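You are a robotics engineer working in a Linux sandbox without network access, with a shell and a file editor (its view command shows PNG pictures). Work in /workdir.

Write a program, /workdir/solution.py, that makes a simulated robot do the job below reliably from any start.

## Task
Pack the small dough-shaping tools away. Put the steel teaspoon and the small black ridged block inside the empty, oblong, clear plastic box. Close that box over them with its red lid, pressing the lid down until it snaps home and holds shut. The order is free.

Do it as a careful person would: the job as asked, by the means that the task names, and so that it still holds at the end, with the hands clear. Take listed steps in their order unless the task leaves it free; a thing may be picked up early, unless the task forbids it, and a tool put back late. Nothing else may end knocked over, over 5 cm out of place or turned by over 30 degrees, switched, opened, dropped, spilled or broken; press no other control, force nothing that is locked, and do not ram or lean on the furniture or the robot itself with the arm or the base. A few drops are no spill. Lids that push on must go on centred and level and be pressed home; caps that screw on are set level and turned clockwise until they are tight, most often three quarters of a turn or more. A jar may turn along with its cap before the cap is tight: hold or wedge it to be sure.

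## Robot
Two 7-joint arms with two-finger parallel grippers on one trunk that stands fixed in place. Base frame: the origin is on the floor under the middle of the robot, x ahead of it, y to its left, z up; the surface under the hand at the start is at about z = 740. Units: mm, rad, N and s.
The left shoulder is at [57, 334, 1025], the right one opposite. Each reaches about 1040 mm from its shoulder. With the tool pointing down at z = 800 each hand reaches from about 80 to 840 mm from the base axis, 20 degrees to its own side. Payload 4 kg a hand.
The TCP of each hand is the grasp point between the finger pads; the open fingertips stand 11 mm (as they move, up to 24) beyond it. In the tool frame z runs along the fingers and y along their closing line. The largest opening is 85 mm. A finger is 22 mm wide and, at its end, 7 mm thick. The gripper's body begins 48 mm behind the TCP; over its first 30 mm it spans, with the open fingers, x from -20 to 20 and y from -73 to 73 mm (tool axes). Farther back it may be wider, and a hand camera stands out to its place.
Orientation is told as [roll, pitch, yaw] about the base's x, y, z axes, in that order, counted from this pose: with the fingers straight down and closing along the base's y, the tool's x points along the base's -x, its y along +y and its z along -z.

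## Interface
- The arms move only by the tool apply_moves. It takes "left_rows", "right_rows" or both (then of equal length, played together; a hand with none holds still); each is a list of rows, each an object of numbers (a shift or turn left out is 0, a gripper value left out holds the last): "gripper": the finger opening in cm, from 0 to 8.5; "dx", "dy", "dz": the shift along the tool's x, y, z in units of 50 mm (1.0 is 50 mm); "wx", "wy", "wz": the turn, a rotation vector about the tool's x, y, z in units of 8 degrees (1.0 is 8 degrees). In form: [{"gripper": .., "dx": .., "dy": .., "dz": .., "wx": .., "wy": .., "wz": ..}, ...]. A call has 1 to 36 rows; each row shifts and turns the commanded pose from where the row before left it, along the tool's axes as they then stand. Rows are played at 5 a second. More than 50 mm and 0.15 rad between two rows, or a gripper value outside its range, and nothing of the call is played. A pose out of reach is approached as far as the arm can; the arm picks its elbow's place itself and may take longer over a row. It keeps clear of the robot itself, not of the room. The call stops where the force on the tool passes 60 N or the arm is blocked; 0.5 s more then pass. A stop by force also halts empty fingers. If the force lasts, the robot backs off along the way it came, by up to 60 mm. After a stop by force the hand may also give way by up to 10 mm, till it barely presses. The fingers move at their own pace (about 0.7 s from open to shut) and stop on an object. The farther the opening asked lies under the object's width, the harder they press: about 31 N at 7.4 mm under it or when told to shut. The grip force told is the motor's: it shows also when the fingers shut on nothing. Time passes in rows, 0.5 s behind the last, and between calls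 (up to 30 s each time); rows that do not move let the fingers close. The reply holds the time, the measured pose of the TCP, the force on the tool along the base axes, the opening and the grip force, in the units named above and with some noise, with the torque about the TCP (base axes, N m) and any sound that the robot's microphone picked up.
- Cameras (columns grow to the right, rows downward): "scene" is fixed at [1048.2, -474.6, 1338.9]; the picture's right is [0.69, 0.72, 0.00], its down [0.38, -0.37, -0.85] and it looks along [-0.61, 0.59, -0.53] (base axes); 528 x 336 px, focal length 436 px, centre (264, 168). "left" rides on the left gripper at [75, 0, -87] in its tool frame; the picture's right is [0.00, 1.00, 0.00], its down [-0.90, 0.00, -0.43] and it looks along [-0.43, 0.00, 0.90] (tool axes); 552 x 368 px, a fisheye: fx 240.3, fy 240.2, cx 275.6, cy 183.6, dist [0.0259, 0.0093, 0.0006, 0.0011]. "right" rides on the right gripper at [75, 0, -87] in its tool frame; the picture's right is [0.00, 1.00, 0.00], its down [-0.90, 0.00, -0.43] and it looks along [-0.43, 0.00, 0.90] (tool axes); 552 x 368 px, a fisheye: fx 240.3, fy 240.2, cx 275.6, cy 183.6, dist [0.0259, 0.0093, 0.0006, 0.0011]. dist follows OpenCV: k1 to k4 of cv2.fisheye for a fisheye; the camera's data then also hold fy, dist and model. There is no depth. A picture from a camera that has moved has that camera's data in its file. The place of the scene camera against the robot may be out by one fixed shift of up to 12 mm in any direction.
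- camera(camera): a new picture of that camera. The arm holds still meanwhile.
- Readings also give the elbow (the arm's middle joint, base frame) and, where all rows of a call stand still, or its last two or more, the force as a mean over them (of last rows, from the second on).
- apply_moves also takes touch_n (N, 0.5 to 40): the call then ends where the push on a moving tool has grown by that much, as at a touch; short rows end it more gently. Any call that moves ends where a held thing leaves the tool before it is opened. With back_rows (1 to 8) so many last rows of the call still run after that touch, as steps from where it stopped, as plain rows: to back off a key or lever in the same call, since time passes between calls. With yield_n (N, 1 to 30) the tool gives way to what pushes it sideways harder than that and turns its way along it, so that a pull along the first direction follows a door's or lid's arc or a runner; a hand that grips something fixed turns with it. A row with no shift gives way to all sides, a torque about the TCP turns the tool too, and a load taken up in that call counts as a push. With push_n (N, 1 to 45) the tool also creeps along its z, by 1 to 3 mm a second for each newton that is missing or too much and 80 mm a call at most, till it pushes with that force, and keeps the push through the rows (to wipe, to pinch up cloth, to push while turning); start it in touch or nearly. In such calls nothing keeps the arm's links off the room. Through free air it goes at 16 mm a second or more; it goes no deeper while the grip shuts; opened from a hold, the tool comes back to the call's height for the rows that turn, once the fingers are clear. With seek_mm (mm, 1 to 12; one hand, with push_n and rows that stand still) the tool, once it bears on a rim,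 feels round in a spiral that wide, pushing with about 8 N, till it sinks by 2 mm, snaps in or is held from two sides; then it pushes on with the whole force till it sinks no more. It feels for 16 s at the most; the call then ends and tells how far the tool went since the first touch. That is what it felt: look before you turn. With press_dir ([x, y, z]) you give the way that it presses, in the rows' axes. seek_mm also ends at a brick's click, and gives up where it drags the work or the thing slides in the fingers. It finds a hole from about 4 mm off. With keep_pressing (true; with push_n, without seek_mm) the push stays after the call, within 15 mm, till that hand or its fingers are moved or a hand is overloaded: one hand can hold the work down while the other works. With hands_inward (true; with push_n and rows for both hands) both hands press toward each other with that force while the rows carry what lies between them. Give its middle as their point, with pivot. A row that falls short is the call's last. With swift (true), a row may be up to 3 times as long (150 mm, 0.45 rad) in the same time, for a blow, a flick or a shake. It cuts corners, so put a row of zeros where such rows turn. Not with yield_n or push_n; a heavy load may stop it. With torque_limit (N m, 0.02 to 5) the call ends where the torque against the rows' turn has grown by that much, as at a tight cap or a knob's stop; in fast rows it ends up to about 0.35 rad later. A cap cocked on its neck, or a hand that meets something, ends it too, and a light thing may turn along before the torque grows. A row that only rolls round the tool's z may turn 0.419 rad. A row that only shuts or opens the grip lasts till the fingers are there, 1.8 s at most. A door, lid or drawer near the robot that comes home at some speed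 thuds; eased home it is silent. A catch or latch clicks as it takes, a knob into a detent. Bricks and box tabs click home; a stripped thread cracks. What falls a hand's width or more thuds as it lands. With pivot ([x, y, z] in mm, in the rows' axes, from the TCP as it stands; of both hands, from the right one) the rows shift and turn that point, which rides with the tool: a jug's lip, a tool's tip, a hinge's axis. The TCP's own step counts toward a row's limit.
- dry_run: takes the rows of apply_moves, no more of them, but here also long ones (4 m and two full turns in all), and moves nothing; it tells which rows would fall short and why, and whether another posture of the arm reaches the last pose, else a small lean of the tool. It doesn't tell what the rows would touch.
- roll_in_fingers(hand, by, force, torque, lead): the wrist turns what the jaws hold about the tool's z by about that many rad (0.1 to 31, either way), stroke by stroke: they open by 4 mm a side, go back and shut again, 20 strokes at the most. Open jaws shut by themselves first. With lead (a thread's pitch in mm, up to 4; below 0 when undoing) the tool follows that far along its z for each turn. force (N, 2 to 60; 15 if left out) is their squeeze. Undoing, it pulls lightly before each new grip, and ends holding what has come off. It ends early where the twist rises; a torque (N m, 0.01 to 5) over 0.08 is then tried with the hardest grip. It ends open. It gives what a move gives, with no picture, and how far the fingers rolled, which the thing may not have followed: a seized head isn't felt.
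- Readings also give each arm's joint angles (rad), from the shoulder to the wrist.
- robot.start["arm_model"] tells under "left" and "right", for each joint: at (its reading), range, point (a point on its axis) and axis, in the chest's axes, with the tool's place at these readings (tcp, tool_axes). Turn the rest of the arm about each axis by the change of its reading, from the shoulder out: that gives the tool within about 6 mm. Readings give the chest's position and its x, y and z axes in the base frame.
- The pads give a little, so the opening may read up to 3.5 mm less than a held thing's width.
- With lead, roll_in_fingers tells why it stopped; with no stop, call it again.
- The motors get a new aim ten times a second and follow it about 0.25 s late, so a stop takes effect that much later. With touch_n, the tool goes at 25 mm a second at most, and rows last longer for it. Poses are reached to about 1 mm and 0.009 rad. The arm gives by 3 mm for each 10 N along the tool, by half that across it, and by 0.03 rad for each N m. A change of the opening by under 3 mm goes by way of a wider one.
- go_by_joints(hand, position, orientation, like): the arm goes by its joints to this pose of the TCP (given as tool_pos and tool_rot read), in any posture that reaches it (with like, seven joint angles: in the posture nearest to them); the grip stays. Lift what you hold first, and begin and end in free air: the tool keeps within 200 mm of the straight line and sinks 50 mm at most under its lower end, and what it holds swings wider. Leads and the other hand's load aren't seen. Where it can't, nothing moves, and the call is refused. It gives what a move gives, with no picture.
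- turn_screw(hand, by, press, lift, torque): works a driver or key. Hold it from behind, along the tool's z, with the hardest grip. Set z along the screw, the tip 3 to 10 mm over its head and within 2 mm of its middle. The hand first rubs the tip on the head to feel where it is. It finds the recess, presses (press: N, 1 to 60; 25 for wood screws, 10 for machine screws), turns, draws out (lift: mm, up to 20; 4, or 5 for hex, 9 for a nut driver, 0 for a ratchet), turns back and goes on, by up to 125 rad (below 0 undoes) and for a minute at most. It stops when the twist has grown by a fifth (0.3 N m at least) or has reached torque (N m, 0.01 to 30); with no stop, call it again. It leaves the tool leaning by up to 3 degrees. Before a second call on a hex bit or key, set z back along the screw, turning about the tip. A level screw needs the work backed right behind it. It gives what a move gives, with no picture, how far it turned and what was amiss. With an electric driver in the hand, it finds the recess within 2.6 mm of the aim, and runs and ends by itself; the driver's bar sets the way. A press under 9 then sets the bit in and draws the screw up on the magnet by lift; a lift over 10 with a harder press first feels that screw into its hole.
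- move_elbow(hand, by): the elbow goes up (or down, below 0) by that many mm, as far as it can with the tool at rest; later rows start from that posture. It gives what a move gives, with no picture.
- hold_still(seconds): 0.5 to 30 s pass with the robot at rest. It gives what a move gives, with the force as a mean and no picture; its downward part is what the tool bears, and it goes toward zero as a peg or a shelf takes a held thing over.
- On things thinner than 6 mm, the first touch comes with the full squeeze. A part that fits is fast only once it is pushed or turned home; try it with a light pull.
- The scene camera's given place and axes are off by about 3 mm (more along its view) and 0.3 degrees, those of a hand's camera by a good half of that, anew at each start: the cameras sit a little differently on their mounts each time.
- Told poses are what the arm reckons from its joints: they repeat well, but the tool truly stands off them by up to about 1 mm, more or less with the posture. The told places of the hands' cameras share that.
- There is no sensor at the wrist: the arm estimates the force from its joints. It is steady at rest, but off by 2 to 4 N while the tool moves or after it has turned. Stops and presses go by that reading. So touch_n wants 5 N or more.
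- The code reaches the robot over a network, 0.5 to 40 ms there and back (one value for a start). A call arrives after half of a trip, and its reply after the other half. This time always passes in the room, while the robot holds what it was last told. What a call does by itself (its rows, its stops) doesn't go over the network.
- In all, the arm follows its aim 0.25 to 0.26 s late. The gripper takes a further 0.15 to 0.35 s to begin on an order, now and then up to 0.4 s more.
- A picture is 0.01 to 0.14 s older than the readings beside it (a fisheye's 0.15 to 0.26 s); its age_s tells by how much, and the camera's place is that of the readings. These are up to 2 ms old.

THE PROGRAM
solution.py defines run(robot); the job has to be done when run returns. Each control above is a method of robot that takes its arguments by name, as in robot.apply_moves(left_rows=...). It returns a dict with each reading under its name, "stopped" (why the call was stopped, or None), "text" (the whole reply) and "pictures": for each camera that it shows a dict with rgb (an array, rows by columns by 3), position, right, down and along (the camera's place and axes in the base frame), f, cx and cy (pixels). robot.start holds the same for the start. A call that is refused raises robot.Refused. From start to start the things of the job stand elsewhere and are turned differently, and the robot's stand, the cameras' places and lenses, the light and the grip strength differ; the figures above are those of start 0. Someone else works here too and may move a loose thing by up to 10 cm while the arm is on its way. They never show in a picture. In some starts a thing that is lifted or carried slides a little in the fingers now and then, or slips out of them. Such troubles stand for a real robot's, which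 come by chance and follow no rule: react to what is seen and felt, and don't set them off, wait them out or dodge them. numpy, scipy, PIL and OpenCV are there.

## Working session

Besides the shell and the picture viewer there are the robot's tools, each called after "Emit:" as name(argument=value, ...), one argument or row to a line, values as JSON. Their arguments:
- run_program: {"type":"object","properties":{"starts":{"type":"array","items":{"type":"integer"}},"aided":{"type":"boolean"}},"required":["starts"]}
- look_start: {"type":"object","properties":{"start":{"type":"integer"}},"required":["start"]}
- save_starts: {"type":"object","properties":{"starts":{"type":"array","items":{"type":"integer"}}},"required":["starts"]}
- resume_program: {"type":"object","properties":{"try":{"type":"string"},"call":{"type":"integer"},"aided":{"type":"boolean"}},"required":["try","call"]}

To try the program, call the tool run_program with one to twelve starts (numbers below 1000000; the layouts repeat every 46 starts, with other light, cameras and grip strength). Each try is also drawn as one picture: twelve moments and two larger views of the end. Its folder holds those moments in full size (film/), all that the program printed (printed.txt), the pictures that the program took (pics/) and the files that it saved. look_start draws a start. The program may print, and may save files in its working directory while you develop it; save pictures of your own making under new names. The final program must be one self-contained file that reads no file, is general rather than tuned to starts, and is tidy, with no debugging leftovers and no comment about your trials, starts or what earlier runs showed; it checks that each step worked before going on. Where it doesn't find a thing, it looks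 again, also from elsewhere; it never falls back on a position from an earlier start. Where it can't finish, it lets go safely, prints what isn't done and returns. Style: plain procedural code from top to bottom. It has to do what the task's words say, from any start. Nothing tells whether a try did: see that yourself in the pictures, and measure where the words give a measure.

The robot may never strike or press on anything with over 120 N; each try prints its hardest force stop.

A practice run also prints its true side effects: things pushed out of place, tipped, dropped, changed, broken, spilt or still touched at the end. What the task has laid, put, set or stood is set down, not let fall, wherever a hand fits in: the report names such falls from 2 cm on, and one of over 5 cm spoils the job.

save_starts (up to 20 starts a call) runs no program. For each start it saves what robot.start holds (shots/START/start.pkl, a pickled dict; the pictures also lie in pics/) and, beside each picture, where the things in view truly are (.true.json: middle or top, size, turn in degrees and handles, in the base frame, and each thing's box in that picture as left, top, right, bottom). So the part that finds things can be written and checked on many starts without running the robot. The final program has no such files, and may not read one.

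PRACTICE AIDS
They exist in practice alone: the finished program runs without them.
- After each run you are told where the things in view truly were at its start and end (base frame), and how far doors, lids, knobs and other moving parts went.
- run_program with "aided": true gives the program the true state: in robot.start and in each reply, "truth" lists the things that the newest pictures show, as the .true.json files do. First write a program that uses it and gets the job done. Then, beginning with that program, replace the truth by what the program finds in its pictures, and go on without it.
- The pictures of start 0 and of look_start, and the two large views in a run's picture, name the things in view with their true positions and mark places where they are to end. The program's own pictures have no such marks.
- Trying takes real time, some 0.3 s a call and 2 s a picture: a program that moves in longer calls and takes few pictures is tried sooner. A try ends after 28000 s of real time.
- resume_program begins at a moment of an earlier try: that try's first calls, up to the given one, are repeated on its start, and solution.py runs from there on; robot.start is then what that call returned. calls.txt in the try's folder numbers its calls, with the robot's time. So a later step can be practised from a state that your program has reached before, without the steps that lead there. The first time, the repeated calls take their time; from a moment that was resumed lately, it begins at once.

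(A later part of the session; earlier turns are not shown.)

```bash
cd /workdir && ls && wc -l parts/*.py && cat build.sh
```

```text
build.sh
dev
parts
pics
runs
shots
solution.py
start0
   53 parts/a_head.py
   98 parts/b_geom.py
  133 parts/c_motion.py
  260 parts/d_vision.py
  131 parts/e_look.py
  243 parts/f_plan.py
  288 parts/g_task.py
 1206 total
#!/bin/bash
# ./build.sh | ./build.sh debug | ./build.sh debug "['drop lid near']" SEED
cd /workdir; cat parts/*.py > solution.py
[ "$1" = debug ] && cat dev/debug_tail.py >> solution.py
[ -n "$2" ] && sed "s/os_faults = FAULTLIST/$2/; s/+ SEED/+ ${3:-0}/" dev/faults.py >> solution.py
python -c "import ast;ast.parse(open('/workdir/solution.py').read())" && wc -l solution.py
```

```bash
cd /workdir && cat parts/a_head.py parts/b_geom.py parts/c_motion.py
```

```text
"""Pack the teaspoon and the ridged block into the clear box and snap its red lid shut.

The hand cameras find the things. What lies out of reach is drawn nearer under a fingertip; a box
that was drawn nearer is slid back once it is shut. The lid is held by its tab, hooked over the
box's near end, swung level and pressed home. Every step is checked and, if need be, tried again.

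Lengths are mm and angles rad, in the base frame. A pose is (position, rotation matrix).
"""
import functools
import itertools

import cv2
import numpy as np
from scipy import ndimage, optimize
from scipy.spatial.transform import Rotation

HANDS = ("left", "right")
TOOLS = ("block", "spoon")
UP = np.array([0.0, 0.0, 1.0])
TOOL_DOWN = np.diag([-1.0, 1.0, -1.0])
CAMERA_AT = np.array([75.0, 0.0, -87.0])
WRIST_TO_TCP = 309.5
REACH = 722.0  # shoulder to wrist, with the elbow still a little bent
OPEN = 85.0
REST = {"left": (480.0, 380.0, 1000.0), "right": (480.0, -330.0, 1000.0)}
EASY_POSTURE = [0.0, 0.5, 0.0, 1.4, 0.0, 1.3, 0.0]

TABLE = 740.0
FLOOR = TABLE + 4  # of the box
RIM = TABLE + 61
TRAVEL_Z = 860.0
AREA = ((420.0, 1120.0), (-480.0, 720.0))  # where things are looked for: x range, y range

# Footprints (length, width, corner radius), tops, and the heights of the things' own frames.
SHAPE = {"block": (60, 28, 2), "spoon": (140, 29, 14), "lid": (170, 98, 27), "box": (161, 89, 23)}
TOP = {"block": TABLE + 13, "spoon": TABLE + 14, "lid": TABLE + 27, "box": RIM}
HEIGHT = {"block": TABLE + 7, "spoon": TABLE + 7, "lid": TABLE + 13, "box": RIM}
BULK = {"block": [((-31, -15, -7), (31, 15, 7))], "lid": [((-88, -50, -9), (86, 50, 9))],
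        "spoon": [((-72, -4, -5), (24, 4, 7)), ((22, -15, -7), (72, 15, 5))]}
LEAST_LIKENESS = {"block": 0.75, "spoon": 0.55, "lid": 0.6, "box": 0.25}

# Openings on the way down to a thing, on it, and to let it go.
GRIP = {"block": (80.0, 60.0, 72.0), "spoon": (36.0, 6.0, 14.0), "box": (35.0, 7.0, 35.0), "lid": (60.0, 50.0, 60.0)}
PITCHES = (0.0, 0.17, -0.17, 0.35, -0.35)
LID_IN_HAND = np.array([93.9, 0.0, 9.3]), np.diag([1.0, -1.0, -1.0])  # held by its tab, in the tool frame

state = {}


class Setback(Exception):
    """A step did not work this time."""


# ---------------------------------------------------------------- geometry

def turn(vector):
    return Rotation.from_rotvec(vector).as_matrix()


def heading(angle):
    return np.array([np.cos(angle), np.sin(angle), 0.0])


def wrap(angle):
    return (angle + np.pi) % (2 * np.pi) - np.pi


def yaw_of(pose):
    return np.arctan2(pose[1][1, 0], pose[1][0, 0])


def tool_axes(azimuth, lean=0.0, towards=0.0):
    """Fingers down with the camera on the side `azimuth`, then swung by `lean` to point `towards`."""
    return turn(np.cross(heading(towards), UP) * lean) @ turn(UP * (azimuth + np.pi)) @ TOOL_DOWN


def swing_and_azimuth(axes):
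    """The inverse of tool_axes: the swing as a rotation vector, and the camera's azimuth."""
    normal = np.cross(-UP, axes[:, 2])
    size = np.linalg.norm(normal)
    swing = normal * np.arctan2(size, -axes[2, 2]) / max(size, 1e-9)
    camera_side = turn(-swing) @ axes[:, 0]
    return swing, np.arctan2(camera_side[1], camera_side[0])


def tip_length(opening):
    """How far the fingertips stand beyond the TCP; they swing on their links."""
    return np.sqrt(57.5 ** 2 - (opening / 2 - 5.5) ** 2) - 33.0


def gripper_blocks(opening):
    """The gripper as blocks (low corner, high corner) in the tool frame."""
    half, tip = opening / 2, tip_length(opening)
    side = [((-11, half, tip - 20), (11, half + 8, tip)),
            ((-12, half, tip - 45), (12, half + 15, tip - 20)),
            ((-20, half, tip - 60), (20, half + 31, tip - 45)),
            ((-20, half, -78), (20, max(half + 31, 64), tip - 60))]
    mirrored = [((a[0], -b[1], a[2]), (b[0], -a[1], b[2])) for a, b in side]
    return side + mirrored + [((-20, -40, -78), (20, 40, -54)), ((-40, -45, -200), (40, 45, -70))]


def block_points(low, high, spacing):
    counts = [int(np.ceil((b - a) / spacing)) + 1 for a, b in zip(low, high)]
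    return np.array(list(itertools.product(*map(np.linspace, low, high, counts))))


@functools.lru_cache
def gripper_points(opening):
    return np.concatenate([block_points(low, high, 6.0) for low, high in gripper_blocks(opening)])


def shoulder(hand):
    return state["shoulder"][hand]


def bearing(hand, point):
    offset = point - shoulder(hand)
    return np.arctan2(offset[1], offset[0])


def wrist(pose):
    return pose[0] - WRIST_TO_TCP * pose[1][:, 2]


def wrist_roll(hand, pose):
    """The roll of the hand against its arm: 0 with the camera facing away from the shoulder."""
    return wrap(swing_and_azimuth(pose[1])[1] - bearing(hand, wrist(pose)))


def reachable(hand, pose, spare=0.0):
    return (np.linalg.norm(wrist(pose) - shoulder(hand)) < REACH - spare
            and abs(wrist_roll(hand, pose)) < 2.45)


def compose(pose, inner):
    return pose[0] + pose[1] @ inner[0], pose[1] @ inner[1]


def inverse(pose):
    return -pose[1].T @ pose[0], pose[1].T


def raised(pose, height):
    return pose[0] + UP * height, pose[1]


def apart(one, other):
    """How far two places of an oblong thing differ, its turn counted in."""
    return np.linalg.norm((one[0] - other[0])[:2]) + 25 * abs(wrap(2 * (yaw_of(one) - yaw_of(other))))


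# ---------------------------------------------------------------- motion

def reading(hand, name):
    return np.array(state["reply"][f"{hand}_{name}"], float)


def measured(hand):
    axes = Rotation.from_euler("xyz", reading(hand, "tool_rot")).as_matrix() @ TOOL_DOWN
    return reading(hand, "tool_pos"), axes


def rows_between(start, end, step):
    spin = Rotation.from_matrix(start[1].T @ end[1]).as_rotvec()
    count = int(max(1, np.ceil(np.linalg.norm(end[0] - start[0]) / step),
                    np.ceil(np.linalg.norm(spin) / 0.14)))
    rows = []
    for i in range(count):
        shift = (start[1] @ turn(spin * i / count)).T @ (end[0] - start[0])
        values = np.r_[shift / 50, spin / np.radians(8)] / count
        rows.append(dict(zip(("dx", "dy", "dz", "wx", "wy", "wz"), values.tolist())))
    return rows


def play(hand, rows, **options):
    """Play one call's rows. Returns why the hand stopped short, or None."""
    reply = state["reply"] = state["robot"].apply_moves(**{f"{hand}_rows": rows}, **options)
    state["snapped"] |= "snap" in reply["text"]
    why = reply["stopped"] or ("out of reach" if "out of reach" in reply["text"] else None)
    if why:
        state["aim"][hand] = measured(hand)
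    return why


def follow(hand, poses, step=40.0, **options):
    """Move straight from pose to pose. Returns why the hand stopped short, or None."""
    stops = [state["aim"][hand]] + list(poses)
    rows = [row for a, b in zip(stops, stops[1:]) for row in rows_between(a, b, step)]
    state["aim"][hand] = stops[-1]
    for first in range(0, len(rows), 36):
        why = play(hand, rows[first:first + 36], **options)
        if why:
            return why
    return None


def move(hand, poses, step=40.0):
    """Move straight from pose to pose; a Setback if the hand doesn't get there."""
    why = follow(hand, poses, step)
    if why == "out of reach" and np.linalg.norm(state["aim"][hand][0] - poses[-1][0]) < 40:
        why = follow(hand, poses[-1:], step)
    if why:
        raise Setback(f"the {hand} hand stopped short: {why}")


def touch_down(hand, pose, above, below=0.0):
    """Go down to a pose, the last stretch by feel. Returns how far above it the hand met something, or None."""
    move(hand, [raised(pose, above)], step=20.0)
    why = follow(hand, [raised(pose, -below)], step=4.0, touch_n=5)
    if why and "force" not in why:
        raise Setback(f"the {hand} hand stopped short: {why}")
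    return measured(hand)[0][2] - pose[0][2] if why else None


def set_opening(hand, opening):
    if state["opening"][hand] != opening:
        state["opening"][hand] = None if play(hand, [{"gripper": opening / 10}]) else opening


def within_reach(hand, pose):
    """The pose, drawn level towards the shoulder as far as the arm needs."""
    offset = wrist(pose) - shoulder(hand)
    level = np.hypot(*offset[:2])
    excess = max(0.0, level - np.sqrt((REACH + 4) ** 2 - offset[2] ** 2))
    return pose[0] - excess * offset * [1, 1, 0] / level, pose[1]


def rise(hand):
    follow(hand, [raised(state["aim"][hand], 62)], step=15.0)


def go_over(hand, goal, height, step):
    """Go over the things to a pose, rolling the wrist the way round that its joint allows."""
    start = state["aim"][hand]
    joints = reading(hand, "joint angles")
    roll = (joints[6] + joints[4] * np.cos(joints[5])) * (1 if hand == "right" else -1)
    swing_a, azimuth_a = swing_and_azimuth(start[1])
    expected = bearing(hand, wrist(start)) + roll
    azimuth_a = expected + wrap(azimuth_a - expected)
    swing_b = swing_and_azimuth(goal[1])[0]
    azimuth_b = bearing(hand, wrist(goal)) + wrist_roll(hand, goal)
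    a, b = (p + UP * max(0.0, height - p[2]) for p in (start[0], goal[0]))
    count = 1 + int(max(np.linalg.norm(b - a) / step,
                        np.hypot(azimuth_b - azimuth_a, np.linalg.norm(swing_b - swing_a)) / 0.13))
    way = [within_reach(hand, (a + (b - a) * s,
                               turn(swing_a + (swing_b - swing_a) * s)
                               @ tool_axes(azimuth_a + (azimuth_b - azimuth_a) * s)))
           for s in np.linspace(0, 1, count + 1)]
    move(hand, way + [goal], step=step + 5)


def rest(hand):
    """Draw a hand back, and out of the shoulder's reversed posture, which shortens its reach."""
    pose = np.array(REST[hand]), tool_axes(0.0)
    go_over(hand, pose, TRAVEL_Z, 40.0)
    if reading(hand, "joint angles")[1] < 0:
        state["reply"] = state["robot"].go_by_joints(hand=hand, position=list(REST[hand]),
                                                     orientation=[0.0, 0.0, np.pi], like=EASY_POSTURE)
        state["aim"][hand] = measured(hand)
    state["busy"].discard(hand)


def travel(hand, goal, height=TRAVEL_Z, step=40.0):
    """Bring a hand to a pose, with the other one out of its way."""
    for other in state["busy"] - {hand}:
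        rest(other)
    state["busy"].add(hand)
    go_over(hand, goal, height, step)


def view_pose(hand, target, distance, azimuth, sight):
    """The most upright pose from which the camera sees the target along `sight` (tool axes), or None."""
    towards = bearing(hand, target)
    sight = np.array(sight) / np.linalg.norm(sight)
    for lean in np.radians(np.arange(0, 61, 3)):
        axes = tool_axes(azimuth, lean, towards)
        position = target - axes @ (sight * distance + CAMERA_AT)
        back = -axes @ sight
        pose = position + back * max(0.0, 850 - position[2]) / max(back[2], 0.5), axes
        if reachable(hand, pose) and pose[0][2] > 849:
            return pose
    return None
```

```bash
cd /workdir && cat parts/d_vision.py
```

```text
# ---------------------------------------------------------------- pictures

def project(picture, points):
    """Pixels (column, row) of base-frame points in a fisheye picture."""
    offset = points - picture["position"]
    x, y, z = (offset @ np.array(picture[axis]) for axis in ("right", "down", "along"))
    radius = np.hypot(x, y) + 1e-9
    angle = np.arctan2(radius, z)
    scale = angle * np.polyval([*picture["dist"][::-1], 1.0], angle ** 2) / radius
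    return np.stack([picture["cx"] + picture["f"] * x * scale,
                     picture["cy"] + picture["fy"] * y * scale], -1).astype(np.float32)


def cover(picture, blocks, pose):
    """Strike out the pixels on which blocks, given in the frame of a pose, fall."""
    for low, high in blocks:
        pixels = project(picture, pose[0] + block_points(low, high, 10) @ pose[1].T)
        hull = cv2.convexHull(pixels.astype(np.int32))
        cv2.fillConvexPoly(picture["clear"], hull, 0)
        cv2.polylines(picture["clear"], [hull], True, 0, 8)


def prepare(picture, pose, opening):
    """Add to a hand's picture its table colours and its clear part: in the lens circle, off the gripper."""
    picture = dict(picture, position=pose[0] + pose[1] @ CAMERA_AT,
                   clear=np.zeros(picture["rgb"].shape[:2], np.uint8))
    cv2.circle(picture["clear"], (int(picture["cx"]), int(picture["cy"])), int(1.09 * picture["f"]), 1, -1)
    cover(picture, gripper_blocks(opening)[:-1], pose)
    picture["wood"], picture["mat"] = table_colours(picture)
    return picture


def plan_view(picture, height, area=AREA, cell=2.0):
    """The picture laid flat at a height: log colours, and where they are valid. Rows run along x."""
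    x, y = np.meshgrid(np.arange(*area[0], cell), np.arange(*area[1], cell), indexing="ij")
    pixels = project(picture, np.stack([x, y, np.full_like(x, height)], -1))
    colours = cv2.remap(np.log(picture["rgb"].astype(np.float32) + 4), pixels, None, cv2.INTER_LINEAR)
    return colours, cv2.remap(picture["clear"], pixels, None, cv2.INTER_NEAREST) > 0


def table_colours(picture):
    """The log colour of the bare wood, and how much lighter the white mat is."""
    colours, valid = plan_view(picture, TABLE, cell=4.0)
    samples = cv2.blur(colours, (3, 3))[30:-20][valid[30:-20]]
    red, light, blue = samples.T
    brown = (red - blue > 0.18) & (red - light < 0.5) & (light < np.log(150))
    wood = np.median(light[brown]) + np.median((samples - light[:, None])[brown], axis=0)
    white = (light > wood[1] + 0.8) & (red - blue < 0.25)
    return wood, np.percentile(light[white], 60) - wood[1] if white.sum() > 300 else 1.1


def ramp(values, low, high):
    return np.clip((values - low) / (high - low), 0, 1).astype(np.float32)


def disc(diameter, cell):
    return cv2.getStructuringElement(cv2.MORPH_ELLIPSE, (2 * int(diameter / cell / 2) + 1,) * 2)


def redness(colours):
    """For colours divided by the wood's: about 0 on wood, grey and white, and about 1 on the lid, even in glare."""
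    return (colours @ [1.0, -1.6, 0.6]).astype(np.float32)


def layers(picture, height, area=AREA, cell=2.0):
    """Plan views, each from 0 to 1, of what the picture shows at a height."""
    colours, valid = plan_view(picture, height, area, cell)
    red, light, blue = np.moveaxis(colours - picture["wood"], -1, 0).astype(np.float32)
    grey = ramp(cv2.GaussianBlur(blue - red, None, 1.2 / cell), 0.08, 0.25)
    reds = ramp(redness(np.exp(colours - picture["wood"])), 0.2, 0.4)
    wood = (1 - grey) * ramp(cv2.GaussianBlur(red - light, None, 1.2 / cell), 0.22, 0.1) * ramp(light, 0.8, 0.5)
    level = np.maximum(cv2.morphologyEx(light, cv2.MORPH_CLOSE, disc(30, cell)), picture["mat"] - 0.12)
    mat = grey * ramp(light - level, -0.3, -0.08)
    white = cv2.morphologyEx(cv2.morphologyEx(mat, cv2.MORPH_OPEN, disc(10, cell)), cv2.MORPH_CLOSE, disc(16, cell))
    white = cv2.dilate(white, disc(8, cell))
    border = white * cv2.dilate(wood, disc(8, cell))
    thing = np.clip(1 - wood - mat * white - border, 0, 1)
    ridge = cv2.morphologyEx(cv2.GaussianBlur(light, None, 1.0 / cell), cv2.MORPH_TOPHAT, disc(12, cell))
    pale = ramp(light - picture["mat"], -0.35, -0.2)
    olive = ramp(cv2.GaussianBlur(2 * light - red - blue, None, 6 / cell), 0.02, 0.06)
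    found = dict(seen=np.ones_like(light), red=reds, thing=thing, pale=pale,
                 steel=np.minimum(thing, grey) * (1 - reds), wood=wood * (1 - olive), grey=grey * (1 - olive),
                 rim=(1 - pale) * grey * ramp(ridge, 0.02, 0.1))
    found = {name: (layer * valid).astype(np.float32) for name, layer in found.items()}
    return dict(found, corner=np.array([area[0][0], area[1][0]]), cell=cell)


# ---------------------------------------------------------------- finding things

def outline(length, width, radius, count=48):
    """Points evenly spread round a rounded oblong, and its outward normals there."""
    angles = np.concatenate([np.linspace(q, q + 1, 12) for q in range(4)] + [[4]]) * np.pi / 2
    normals = np.c_[np.cos(angles), np.sin(angles)]
    corners = np.r_[np.repeat([[1, 1], [-1, 1], [-1, -1], [1, -1]], 12, axis=0), [[1, 1]]]
    points = corners * [length / 2 - radius, width / 2 - radius] + radius * normals
    along = np.r_[0, np.cumsum(np.linalg.norm(np.diff(points, axis=0), axis=1))]
    even = (np.arange(count) + 0.5) * along[-1] / count
    return [np.c_[np.interp(even, along, v[:, 0]), np.interp(even, along, v[:, 1])] for v in (points, normals)]


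def lattice(length, width, columns, rows, middle=0.0):
    return np.array(list(itertools.product(np.linspace(-length / 2, length / 2, columns) + middle,
                                           np.linspace(-width / 2, width / 2, rows))))


def under(view, layer, places, points):
    """A layer's values under a shape's points, for each place (x, y, yaw) of that shape."""
    x, y, yaw = np.asarray(places, np.float32).T[:, :, None]
    u, v = points.astype(np.float32).T
    rows = (x - view["corner"][0] + u * np.cos(yaw) - v * np.sin(yaw)) / view["cell"]
    columns = (y - view["corner"][1] + u * np.sin(yaw) + v * np.cos(yaw)) / view["cell"]
    return cv2.remap(view[layer], columns.astype(np.float32), rows.astype(np.float32), cv2.INTER_LINEAR)


def likeness(kind, view, places):
    """How well a kind of thing fits each place: about 1 at best."""
    def at(layer, points):
        return under(view, layer, places, points)

    def mean(layer, points):
        return at(layer, points).mean(1)

    def crowded(layer, points):
        return mean(layer, points) + 1 - mean("seen", points)

    if kind == "block":
        return mean("steel", lattice(52, 20, 7, 3)) - 1.5 * crowded("thing", outline(74, 42, 8, 24)[0])
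    if kind == "spoon":
        bowl = mean("steel", outline(34, 18, 9, 10)[0] + [48, 0])
        handle = np.minimum(mean("steel", lattice(30, 0, 5, 1, -48)), mean("steel", lattice(35, 0, 5, 1, -3)))
        around = np.r_[lattice(85, 26, 6, 2, -30), lattice(75, 44, 4, 2, -30), lattice(24, 44, 3, 2, 48)]
        ends = np.maximum(mean("thing", lattice(8, 6, 2, 2, -82)), mean("thing", lattice(8, 12, 2, 2, 86)))
        return (0.7 * np.sqrt(bowl * np.minimum(1, 1.6 * handle)) + 0.3 * handle * bowl
                - 1.5 * crowded("thing", around) - 0.3 * ends)
    if kind == "lid":
        return (mean("red", outline(160, 88, 18, 32)[0]) * mean("red", lattice(110, 40, 4, 2))
                - crowded("red", outline(182, 110, 28, 32)[0]))
    # The clear box shows as a grey patch with a light rim over the wood, and hardly at all over the mat.
    rim, normals = outline(158, 86, 21, 40)
    inside = lattice(130, 60, 5, 3)
    ring = at("rim", rim) * at("grey", rim - 7 * normals)
    framed = (ring * at("wood", rim + 7 * normals)).mean(1)
    return ((ring.mean(1) + framed) / (0.6 + 1.4 * np.maximum(mean("seen", rim) - mean("pale", rim), 0.3))
            * (1 - mean("seen", inside) + mean("grey", inside)) ** 2
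            * ramp(framed, 0.0, 0.2) * ramp(mean("seen", rim), 0.3, 0.75))


def blank_the_known(view, picture, height):
    """Take the floor, the box and the lid out of a plan view, so that a tool right beside them shows."""
    cells = np.moveaxis(np.indices(view["seen"].shape), 0, -1) * view["cell"] + view["corner"]
    points = np.dstack([cells, np.full(view["seen"].shape, height)])
    sights = (picture["position"] - points) / (picture["position"][2] - height)
    unknown = points[..., 0] > near_edge() + 4
    for kind in {"box", "lid"} & set(state["things"]):
        for level in np.linspace(0, TOP[kind] - height, 4):
            taper = 0.14 * (RIM - height - level) if kind == "box" else 0.0
            unknown &= gap(kind, state["things"][kind], points + sights * level) > 4 - taper
    view["thing"] *= unknown
    view["steel"] *= unknown


def search(kind, picture, area, height):
    """The best likeness of a thing in a picture, and its place (x, y, yaw)."""
    layer, core, least, full_turn = {"block": ("steel", 16, 0.7, np.pi), "spoon": ("steel", 3, 0.3, 2 * np.pi),
                                     "lid": ("red", 50, 0.7, np.pi), "box": ("grey", 70, 0.65, np.pi)}[kind]
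    view = layers(picture, height, area)
    if kind in TOOLS and state["things"]:
        blank_the_known(view, picture, height)
    share, seen = (cv2.blur(view[name], (1 + core // 2,) * 2) for name in (layer, "seen"))
    likely = share > least * np.maximum(seen, 0.4)
    spots = (np.argwhere(likely[::2, ::2]) * 2 * view["cell"] + view["corner"])[:30000]
    if not len(spots):
        return 0.0, None
    yaws = np.arange(0, full_turn, np.radians(5))
    scores = np.array([likeness(kind, view, np.c_[spots, np.full(len(spots), yaw)]) for yaw in yaws])
    best_yaws, best_spots = np.unravel_index(np.argsort(-scores, axis=None)[:12], scores.shape)
    steps = np.array(list(itertools.product(range(-3, 4), repeat=3))) * [1, 1, 0.02]
    places = np.concatenate([place + steps for place in np.c_[spots[best_spots], yaws[best_yaws]]])
    best = places[np.argmax(likeness(kind, view, places))]
    scores = likeness(kind, view, best + steps)
    weights = np.exp((scores - scores.max()) / 0.02)
    return float(scores.max()), best + weights @ steps / weights.sum()


def fit_edges(kind, picture, pose):
    """Move the pose of the lid or the box till its outline lies on the picture's edges.

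    Returns the pose and the share of the outline that was found there.
    """
    top, bottom, contrast, tilt_cost = {"lid": (5.0, -8.5, 0.08, 10.0), "box": (0.0, -2.0, 0.04, 1e4)}[kind]
    points, normals = (np.c_[v, np.zeros(96)] for v in outline(*SHAPE[kind], 96))
    colours = (picture["rgb"] + 4.0) / np.exp(picture["wood"])
    signal = redness(colours) if kind == "lid" else colours[..., 1].astype(np.float32)
    costs = np.array([0.1, 0.1, 0.1 if kind == "lid" else 1.0, tilt_cost, tilt_cost, 1.0])
    centre, axes = pose
    for span in (9, 9, 5, 3, 3):
        eye = (picture["position"] - centre) @ axes
        facing = np.sum((eye - points) * normals, axis=1)
        edge = points + np.outer(np.where(facing > 0, bottom, top), UP)
        across = normals - np.outer(facing / (eye[2] - edge[:, 2]), UP)
        levers = np.c_[across, np.cross(edge, across)]
        offsets = np.arange(-span - 1, span + 1.1, 0.25)
        pixels = project(picture, centre + (edge[:, None] + offsets[:, None] * normals[:, None]) @ axes.T)
        profiles = cv2.remap(signal, pixels, None, cv2.INTER_CUBIC)
        slopes = -4 * ndimage.gaussian_filter1d(profiles, 3, axis=1, order=1)[:, 4:-4]
        found = offsets[4:-4][slopes.argmax(1)]
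        good = cv2.remap(picture["clear"], pixels, None, cv2.INTER_NEAREST).all(1) & (slopes.max(1) > contrast)
        if good.sum() < 20:
            return pose, 0.0
        step = optimize.least_squares(lambda s: np.r_[levers[good] @ s - found[good], s * costs],
                                      np.zeros(6), loss="cauchy", f_scale=span / 6, x_scale="jac").x
        centre, axes = centre + axes @ step[:3], axes @ turn(step[3:])
    return (centre, axes), float(np.mean(good * np.exp(-(levers @ step - found) ** 2)))


def locate(kind, picture, area=AREA):
    """The likeness and the pose of a thing in a picture; the pose is None where it isn't seen."""
    heights = [HEIGHT[kind]] + ([RIM] if kind == "lid" else [])
    above = 4.0 if kind == "lid" else 0.0
    score, place, height = max((search(kind, picture, area, h + above) + (h,) for h in heights),
                               key=lambda found: found[0])
    if score < LEAST_LIKENESS[kind]:
        return score, None
    pose = np.r_[place[:2], height], turn(UP * place[2])
    if kind in ("lid", "box"):
        pose, share = fit_edges(kind, picture, pose)
        if share < 0.25:
            return score, None
    if kind == "box":
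        pose = np.r_[pose[0][:2], RIM], turn(UP * yaw_of(pose))
    if kind == "lid":
        # The lid's x runs from the tab to the far end; on the table the tab props its own end up.
        lying = height < RIM or "lid" not in state["things"]
        if pose[1][:, 0] @ (UP if lying else -state["things"]["lid"][1][:, 0]) > 0:
            pose = pose[0], pose[1] @ turn(UP * np.pi)
        pose = np.r_[pose[0][:2], height], turn(UP * yaw_of(pose)) @ turn([0, 0.055 * (height < RIM), 0])
    return score, pose


def shows_in_box(kind, picture):
    """Does a tool stand out anywhere on the floor of the box?

    The block is darker or, where it gleams, bluer than the floor. The spoon's bowl is streaked.
    """
    box = state["things"]["box"]
    x, y, _ = box[0]
    colours, valid = plan_view(picture, FLOOR + 12, ((x - 130, x + 130), (y - 130, y + 130)), 1.0)
    red, light, blue = np.moveaxis(cv2.GaussianBlur(colours, None, 0.7), -1, 0)
    if kind == "block":
        signal = cv2.GaussianBlur(blue - red - 0.15 * np.minimum(light, np.median(light[70:190, 70:190])), None, 2)
        inside, around, least = lattice(52, 20, 9, 4), outline(72, 40, 8, 32)[0], 0.04
        spots, yaws = lattice(80, 44, 21, 12), np.arange(0, np.pi, 0.13)
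    else:
        signal = cv2.dilate(cv2.morphologyEx(light, cv2.MORPH_BLACKHAT, disc(7, 1.0)), disc(9, 1.0))
        inside, around, least = lattice(32, 18, 7, 4, 48), outline(58, 42, 20, 32)[0] + [48, 0], 0.07
        spots, yaws = lattice(24, 40, 9, 11), np.add.outer([0, np.pi], np.linspace(-0.3, 0.3, 7)).ravel()
    view = dict(signal=(signal * valid).astype(np.float32), corner=np.array([x - 130, y - 130]), cell=1.0)
    places = [[*centre, yaw_of(box) + yaw] for centre in box[0][:2] + spots @ box[1][:2, :2].T for yaw in yaws]
    return np.max(np.percentile(under(view, "signal", places, inside), 25, axis=1)
                  - np.percentile(under(view, "signal", places, around), 55, axis=1)) > least
```

```bash
cd /workdir && cat parts/e_look.py parts/f_plan.py
```

```text
# ---------------------------------------------------------------- looking

def snapshot(hand):
    picture = state["robot"].camera(camera=hand)["pictures"][hand]
    return prepare(picture, measured(hand), float(reading(hand, "grip_width")))


def look(hand):
    """A new picture from a hand. What it shows of the bare table goes into the chart."""
    picture = snapshot(hand)
    if state["held"]:
        cover(picture, BULK[state["held"]["kind"]], compose(measured(hand), state["held"]["in hand"]))
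    view = layers(picture, TABLE)
    chart = state.setdefault("chart", dict(corner=view["corner"], cell=view["cell"], bare=0.0, wood=0.0, seen=0.0))
    chart["bare"] = np.maximum(chart["bare"], cv2.medianBlur(view["seen"] - view["thing"], 5))
    chart["wood"] = chart["wood"] + view["wood"]
    chart["seen"] = chart["seen"] + view["seen"]
    return picture


def near_edge():
    """The x at which the table begins."""
    chart = state["chart"]
    share = chart["wood"][:, 100:-100].sum(1) / (chart["seen"][:, 100:-100].sum(1) + 50)
    return chart["corner"][0] + chart["cell"] * np.argmax(share > 0.7 * share.max())


def survey(kinds):
    """Look over the whole table for these things, and again from elsewhere while one is missing."""
    best = {}
    for lanes, height in (({"right": -170, "left": 300}, 1000), ({"left": 450, "right": -20}, 940),
                          ({"right": -300, "left": 130}, 940)):
        for hand, y in lanes.items():
            for x, lean in ((600, 0.0), (720, 0.17), (820, 0.42)):
                travel(hand, within_reach(hand, (np.array([x, y, height], float), tool_axes(0.0, lean))))
                set_opening(hand, OPEN)
                picture = look(hand)
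                for kind in kinds:
                    score, pose = locate(kind, picture)
                    if pose is not None:
                        score -= 0.0003 * np.linalg.norm((pose[0] - picture["position"])[:2])
                        best[kind] = max(best.get(kind, (-1, None)), (score, pose), key=lambda found: found[0])
        state["things"].update({kind: found[1] for kind, found in best.items()})
        if len(best) == len(kinds):
            return True
    raise Setback("can't find the " + " or the ".join(kind for kind in kinds if kind not in best))


def spot(kind, picture):
    """The thing's pose in a picture, near where it was last seen; None if it isn't there."""
    before = state["things"][kind]
    x, y, _ = before[0]
    pose = locate(kind, picture, ((x - 220, x + 220), (y - 220, y + 220)))[1]
    if pose is not None and kind in ("block", "box") and pose[1][:, 0] @ before[1][:, 0] < 0:
        return pose[0], pose[1] @ turn(UP * np.pi)
    return pose


def look_closely(hand, kind, azimuth=None):
    """Note where a thing is now. Returns the picture if a close view showed it about where it was thought to be."""
    before = state["things"][kind]
    towards = bearing(hand, before[0])
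    roll = 0.0 if azimuth is None else wrap(azimuth - towards)
    sight = (-0.35, 0.0, 1.0) if kind in TOOLS else (-0.2, 0.0, 1.0)
    for distance, spin in ((210, roll), (210, roll - np.copysign(0.7, roll)), (300, 0.0)):
        pose = view_pose(hand, before[0], distance, towards + spin, sight)
        if pose is not None:
            travel(hand, pose)
            set_opening(hand, OPEN)
            picture = look(hand)
            found = spot(kind, picture)
            if found is not None:
                state["things"][kind] = found
                return picture if distance == 210 and apart(before, found) < 35 else None
    survey([kind])
    return None


def measure(hand, kind):
    """Place the lid or the box finely: two opposite views cancel the camera's own offset."""
    towards = bearing(hand, state["things"][kind][0])
    side = np.copysign(np.pi / 2, wrist_roll(hand, state["aim"][hand]))
    views = []
    for azimuth in (towards + side, towards - side):
        if not look_closely(hand, kind, azimuth):
            raise Setback(f"the {kind} is not where it was")
        views.append(state["things"][kind])
    (centre, axes), (other_centre, other_axes) = views
    spin = Rotation.from_matrix(axes.T @ other_axes).as_rotvec()
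    if np.linalg.norm(centre - other_centre) > 12 or np.linalg.norm(spin) > 0.08:
        raise Setback(f"the two views of the {kind} disagree")
    state["things"][kind] = (centre + other_centre) / 2, axes @ turn(spin / 2)


def lid_in_hand(hand):
    """The held lid's pose in the tool frame, as the hand's camera sees it."""
    picture, tool = snapshot(hand), measured(hand)
    fits = [fit_edges("lid", picture, compose(tool, compose((np.zeros(3), turn([0, -droop, 0])), LID_IN_HAND)))
            for droop in (0.0, 0.15, 0.3)]
    pose, share = max(fits, key=lambda fit: fit[1])
    if share < 0.3:
        raise Setback("the lid sits askew in the hand")
    return compose(inverse(tool), pose)


def check_packed(kind):
    """Count a tool as packed once a picture shows it in the box, and not beside it."""
    hand = min(state["busy"] or HANDS, key=lambda hand: distance_from(hand, state["things"]["box"]))
    for spin in (0.0, 1.2, -1.2, 0.0):
        picture = look_closely(hand, "box", bearing(hand, state["things"]["box"][0]) + spin)
        if picture and spot(kind, picture) is not None:
            break
        if picture and shows_in_box(kind, picture):
            del state["things"][kind]
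            state["packed"].append(kind)
            return
    raise Setback(f"the {kind} does not show in the box")


def take_stock():
    """Find again whatever may have moved."""
    look_closely(nearest_hand("lid"), "lid")
    if not lid_is_on():
        look_closely(nearest_hand("box"), "box")
    for kind in [kind for kind in TOOLS if kind in state["things"]]:
        try:
            look_closely(nearest_hand(kind), kind)
        except Setback:
            check_packed(kind)


# ---------------------------------------------------------------- planning

def footprint(kind, pose, margin=0.0):
    length, width, radius = SHAPE[kind]
    points = outline(length + 2 * margin, width + 2 * margin, radius + margin, 40)[0]
    return pose[0] + points @ turn(UP * yaw_of(pose))[:, :2].T


def gap(kind, pose, points):
    """How far points lie outside a thing's footprint (below 0: inside it)."""
    length, width, radius = SHAPE[kind]
    local = np.abs((points - pose[0]) @ turn(UP * yaw_of(pose))[:, :2]) - [length / 2 - radius, width / 2 - radius]
    return np.linalg.norm(np.maximum(local, 0), axis=-1) + np.minimum(local.max(-1), 0) - radius


def collides(pose, opening, things, margin=3.0):
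    """Would the gripper touch one of these things? It may reach into the box."""
    points = pose[0] + gripper_points(opening) @ pose[1].T
    for kind, place in things.items():
        low = points[points[:, 2] < place[0][2] + TOP[kind] - HEIGHT[kind] + margin]
        distance = gap(kind, place, low)
        if kind == "box":
            distance = np.maximum(distance, -distance - 4 - 0.14 * (RIM - low[:, 2]))
        if np.any(distance < margin):
            return True
    return False


def lid_is_on():
    return state["things"]["lid"][0][2] > RIM - 15


def others(kind):
    """The things that stand apart from this one."""
    together = {kind, "box"} if kind == "lid" and lid_is_on() else {kind}
    return {name: pose for name, pose in state["things"].items() if name not in together}


def distance_from(hand, pose):
    return np.hypot(*(pose[0] - shoulder(hand))[:2])


def nearest_hand(kind):
    return min(HANDS, key=lambda hand: distance_from(hand, state["things"][kind]))


def pinch_pose(kind, pose, pitch, flip, ground):
    """The fingers on the block's ends or across the spoon's handle, their tips just above the ground."""
    azimuth = yaw_of(pose) + np.pi * flip + (np.pi / 2 if kind == "block" else 0.0)
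    axes = tool_axes(azimuth, pitch, azimuth)
    tips = np.r_[pose[0][:2], ground + 1.5 + 11 * abs(np.sin(pitch))]
    return tips - tip_length(GRIP[kind][1]) * axes[:, 2], axes


def taking_pose(hand, kind, pitch, flip):
    pose = pinch_pose(kind, state["things"][kind], pitch, flip, TABLE)
    return pose if reachable(hand, pose) and not collides(pose, GRIP[kind][0], others(kind)) else None


def laying_pose(hand, kind, pitch, flip):
    """The most upright pose that lays a tool in the box, or None."""
    box = state["things"]["box"]
    ground = FLOOR + (13 if state["packed"] or kind == "spoon" else 0)
    if kind == "block":
        leans, shifts = (0.0, 0.09, 0.17, 0.25), [(0, 0, 0), (0, 8, 0), (0, -8, 0), (12, 0, 0), (-12, 0, 0)]
    else:
        leans, shifts = (0.0, 0.09, 0.17), [(0, 0, 1), (0, 0, 4), (0, 0, 7)]
    position, axes = pinch_pose(kind, box, pitch, flip, ground)
    tips = position + tip_length(GRIP[kind][1]) * axes[:, 2]
    for lean, shift in itertools.product(leans, shifts):
        swing = turn(np.cross(heading(bearing(hand, box[0])), UP) * lean)
        pose = tips + swing @ (position - tips) + box[1] @ shift + UP * 20 * lean, swing @ axes
        if reachable(hand, raised(pose, RIM + 5 - ground)) and not collides(pose, GRIP[kind][2], {"box": box}):
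            return pose
    return None


def packing_plan(kind):
    """The easiest (hand, pitch, flip on the table, flip in the box) to pack a thing, or None."""
    plans = []
    for hand, pitch, flip, box_flip in itertools.product(HANDS, PITCHES, (0, 1), (0, 1)):
        poses = taking_pose(hand, kind, pitch, flip), laying_pose(hand, kind, pitch, box_flip)
        if None not in poses:
            level = pinch_pose(kind, state["things"]["box"], pitch, box_flip, FLOOR)
            lean = Rotation.from_matrix(level[1].T @ poses[1][1]).magnitude()
            cost = abs(pitch) + 2 * lean + 0.05 * sum(abs(wrist_roll(hand, pose)) for pose in poses)
            plans.append((cost, hand, pitch, flip, box_flip))
    return min(plans)[1:] if plans else None


def tab_pose(lid, distance):
    """The hand square to the lid, at that distance from its middle on the tab's side."""
    return compose(lid, (np.array([-distance, 0, 10]), LID_IN_HAND[1]))


def can_take_lid(hand, lid, spare=0.0):
    poses = [tab_pose(lid, 87), tab_pose(lid, 106)]
    return (all(reachable(hand, raised(pose, 20), spare) for pose in poses)
            and not any(collides(pose, GRIP["lid"][0], others("lid"), 3 + spare) for pose in poses))


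def hook_poses(direction, in_hand=LID_IN_HAND):
    """The lid goes down nose up before the box, hooks its near end and swings level over it."""
    hook = np.array([-82, 0, -8.5])
    stages = [(-22, 25, 22), (-22, -4, 22)] + [(2 + 4 * s, -4 - 2.5 * s, 22 * (1 - s)) for s in np.linspace(0, 1, 11)]
    poses = []
    for ahead, height, tilt in stages:
        axes = turn(UP * direction) @ turn([0, -np.radians(tilt), 0])
        middle = state["things"]["box"][0] + heading(direction) * (ahead - 81) + UP * height - axes @ hook
        poses.append(compose((middle, axes), inverse(in_hand)))
    return poses


def hook_direction(hand):
    """The way along the box in which this hand can put the lid on, or None."""
    box = state["things"]["box"]
    direction = yaw_of(box) + np.pi * (np.cos(yaw_of(box) - bearing(hand, box[0])) < 0)
    return direction if reachable(hand, hook_poses(direction)[-1]) else None


def side_views(hand, direction):
    """Poses from which the camera sees the box past the held lid, with the lid over the table; the handiest first."""
    poses = [view_pose(hand, state["things"]["box"][0], 235, direction + spin, (-0.25, side, 1))
             for spin in np.radians([0, 30, -30, 60, -60, 90, -90]) for side in (1.0, -1.0)]
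    poses = [pose for pose in poses if pose and pose[1][2, 2] < -0.97 and on_table(
        footprint("lid", compose(pose, LID_IN_HAND), 30.0)).all()]
    return sorted(poses, key=lambda pose: np.linalg.norm(pose[0] - state["aim"][hand][0])
                  + 200 * abs(wrap(swing_and_azimuth(pose[1])[1] - direction)))


def hands_for(kind):
    """The hands that can bring a thing into or onto the box where it stands."""
    if kind == "lid":
        return [hand for hand in HANDS if hook_direction(hand) is not None]
    return [hand for hand in HANDS
            if any(laying_pose(hand, kind, pitch, flip) for pitch in PITCHES for flip in (0, 1))]


def on_table(points, overhang=0.0):
    return (points[..., 0] > near_edge() - overhang) & (points[..., 1] > -420) & (points[..., 1] < 600)


def has_room(kind, shifts):
    """For each shift of a thing: would it lie on bare table there, clear of the others?"""
    edge = footprint(kind, state["things"][kind], 6.0)
    points = edge + shifts[..., None, :]
    overhang = -15.0 if kind in TOOLS else 12.0
    room = on_table(points, overhang).sum(-1) >= on_table(edge, overhang).sum()
    for name, pose in others(kind).items():
        room &= gap(name, pose, points).min(-1) > min(8.0, gap(name, pose, edge).min() - 0.5)
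    chart = state["chart"]
    cells = np.moveaxis((points[..., :2] - chart["corner"]) / chart["cell"], -1, 0)
    taken = on_table(points, -10.0) & (ndimage.map_coordinates(chart["bare"], cells, order=1) < 0.3)
    for name, pose in state["things"].items():
        taken &= gap(name, pose, points) > 25
    return room & (taken.sum(-1) <= 2)


def pressing_plan(kind, shift):
    """The most upright (hand, pose, opening) to press on a thing and slide it that far, or None."""
    centre, axes = state["things"][kind]
    trailing = -shift / max(np.linalg.norm(shift), 1.0)
    point, opening = {"block": (centre + 6 * UP, 0.0), "spoon": (centre + 46 * axes[:, 0] - 4 * UP, 0.0),
                      "lid": (centre + 5.5 * UP + 18 * trailing * lid_is_on(), 40.0 * shift.any())}[kind]
    tips = block_points((-11, -opening / 2 - 8, tip_length(opening)), (11, opening / 2 + 8, tip_length(opening)), 99)
    steps = np.linspace(0, 1, 2 + int(np.linalg.norm(shift) / 25))
    for lean, hand, aside in itertools.product(np.radians(np.arange(0, 65, 4)), HANDS, (0, 0.4, -0.4)):
        towards = bearing(hand, point) + aside
        tool = tool_axes(towards, lean, towards)
        corners = tips @ tool.T
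        position = point - corners[corners[:, 2] < corners[:, 2].min() + 1].mean(0)
        if (all(reachable(hand, (position + shift * s + UP * 30, tool)) for s in (0, 1))
                and not any(collides((position + shift * s, tool), opening, others(kind)) for s in steps)):
            return hand, (position, tool), opening
    return None


def carrying_plan(shift):
    """The most upright (hand, pose) to pinch a wall of the box and carry it that far, or None."""
    spots = [(x, y, 0.0) for x in (0, 35, -35) for y in (41, -41)]
    spots += [(x, y, np.pi / 2) for y in (0, 12, -12) for x in (77, -77)]
    walls = [compose(state["things"]["box"], (np.array([x, y, 0]), turn(UP * yaw))) for x, y, yaw in spots]
    for pitch, sign, wall, hand, flip in itertools.product(np.arange(0, 1.2, 0.16), (1, -1), walls, HANDS, (0, 1)):
        pose = pinch_pose("box", wall, sign * pitch, flip, RIM - min(26, 35 - 15 * pitch))
        if (all(reachable(hand, (pose[0] + shift * s + UP * 30, pose[1])) for s in (0, 1))
                and not collides(pose, GRIP["box"][0], state["things"], 1.0)):
            return hand, pose
    return None


def shortest_shift(kind, suits, detour):
    """The shortest straight shift of a thing to a place that suits, or None.

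    With `detour` it may instead be the first leg of a way round what lies between.
    """
    centre, axes = state["things"][kind]
    plan = carrying_plan if kind == "box" else functools.partial(pressing_plan, kind)
    if suits((centre, axes)) or not plan(np.zeros(3)):
        return None
    shifts = np.stack(np.meshgrid(np.arange(-405, 151, 15), np.arange(-450, 451, 15), 0.0, indexing="ij"), -1)[:, :, 0]
    lengths = np.linalg.norm(shifts, axis=-1)
    room = has_room(kind, shifts)
    way_left = np.full(room.shape, np.inf)
    way_left[room] = [0.0 if suits((centre + shift, axes)) else np.inf for shift in shifts[room]]
    for _ in range(80 * detour):
        way_left = np.where(room, np.minimum(way_left, ndimage.minimum_filter(way_left, 3) + 1), np.inf)
    nearer = way_left < way_left[lengths == 0]
    for shift in shifts[nearer][np.argsort((40 * way_left + lengths)[nearer])]:
        if has_room(kind, np.outer(np.linspace(0, 1, 30), shift)).all() and plan(shift):
            return shift
    return None


def suits_taking(kind, hands, pose):
    """Could one of these hands take the thing if it lay there?"""
    if kind == "lid":
        return any(can_take_lid(hand, pose, 10.0) for hand in hands)
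    return (any(distance_from(hand, pose) < 690 for hand in hands)
            and all(gap(name, place, pose[0]) > 85 for name, place in others(kind).items()))


def suits_box(kind, hand, distance, clearance, box):
    """Would the box stand that near to the hand there, and that clear of the thing?"""
    return distance_from(hand, box) < distance and all(
        gap("box", box, footprint(name, pose)).min() > (clearance if name == kind else 30)
        for name, pose in others("box").items())


def rearranging_plan(kinds):
    """The (thing, shift) that best brings one of these things and the box into one hand's reach."""
    wishes = [(kind, functools.partial(suits_taking, kind, hands_for(kind))) for kind in kinds]
    for (distance, clearance), kind in itertools.product(((705, 100), (705, 50), (735, 30)), kinds):
        wishes.append(("box", functools.partial(suits_box, kind, nearest_hand(kind), distance, clearance)))
    for hand, kind in itertools.product(HANDS, kinds):
        if not hands_for(kind):
            wishes.append(("box", functools.partial(suits_box, kind, hand, 705, 30)))
    for detour, (kind, suits) in itertools.product((False, True), wishes):
        shift = shortest_shift(kind, suits, detour)
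        if shift is not None:
            return kind, shift
    raise Setback("no hand can bring the " + " or the ".join(kinds) + " to the box")
```

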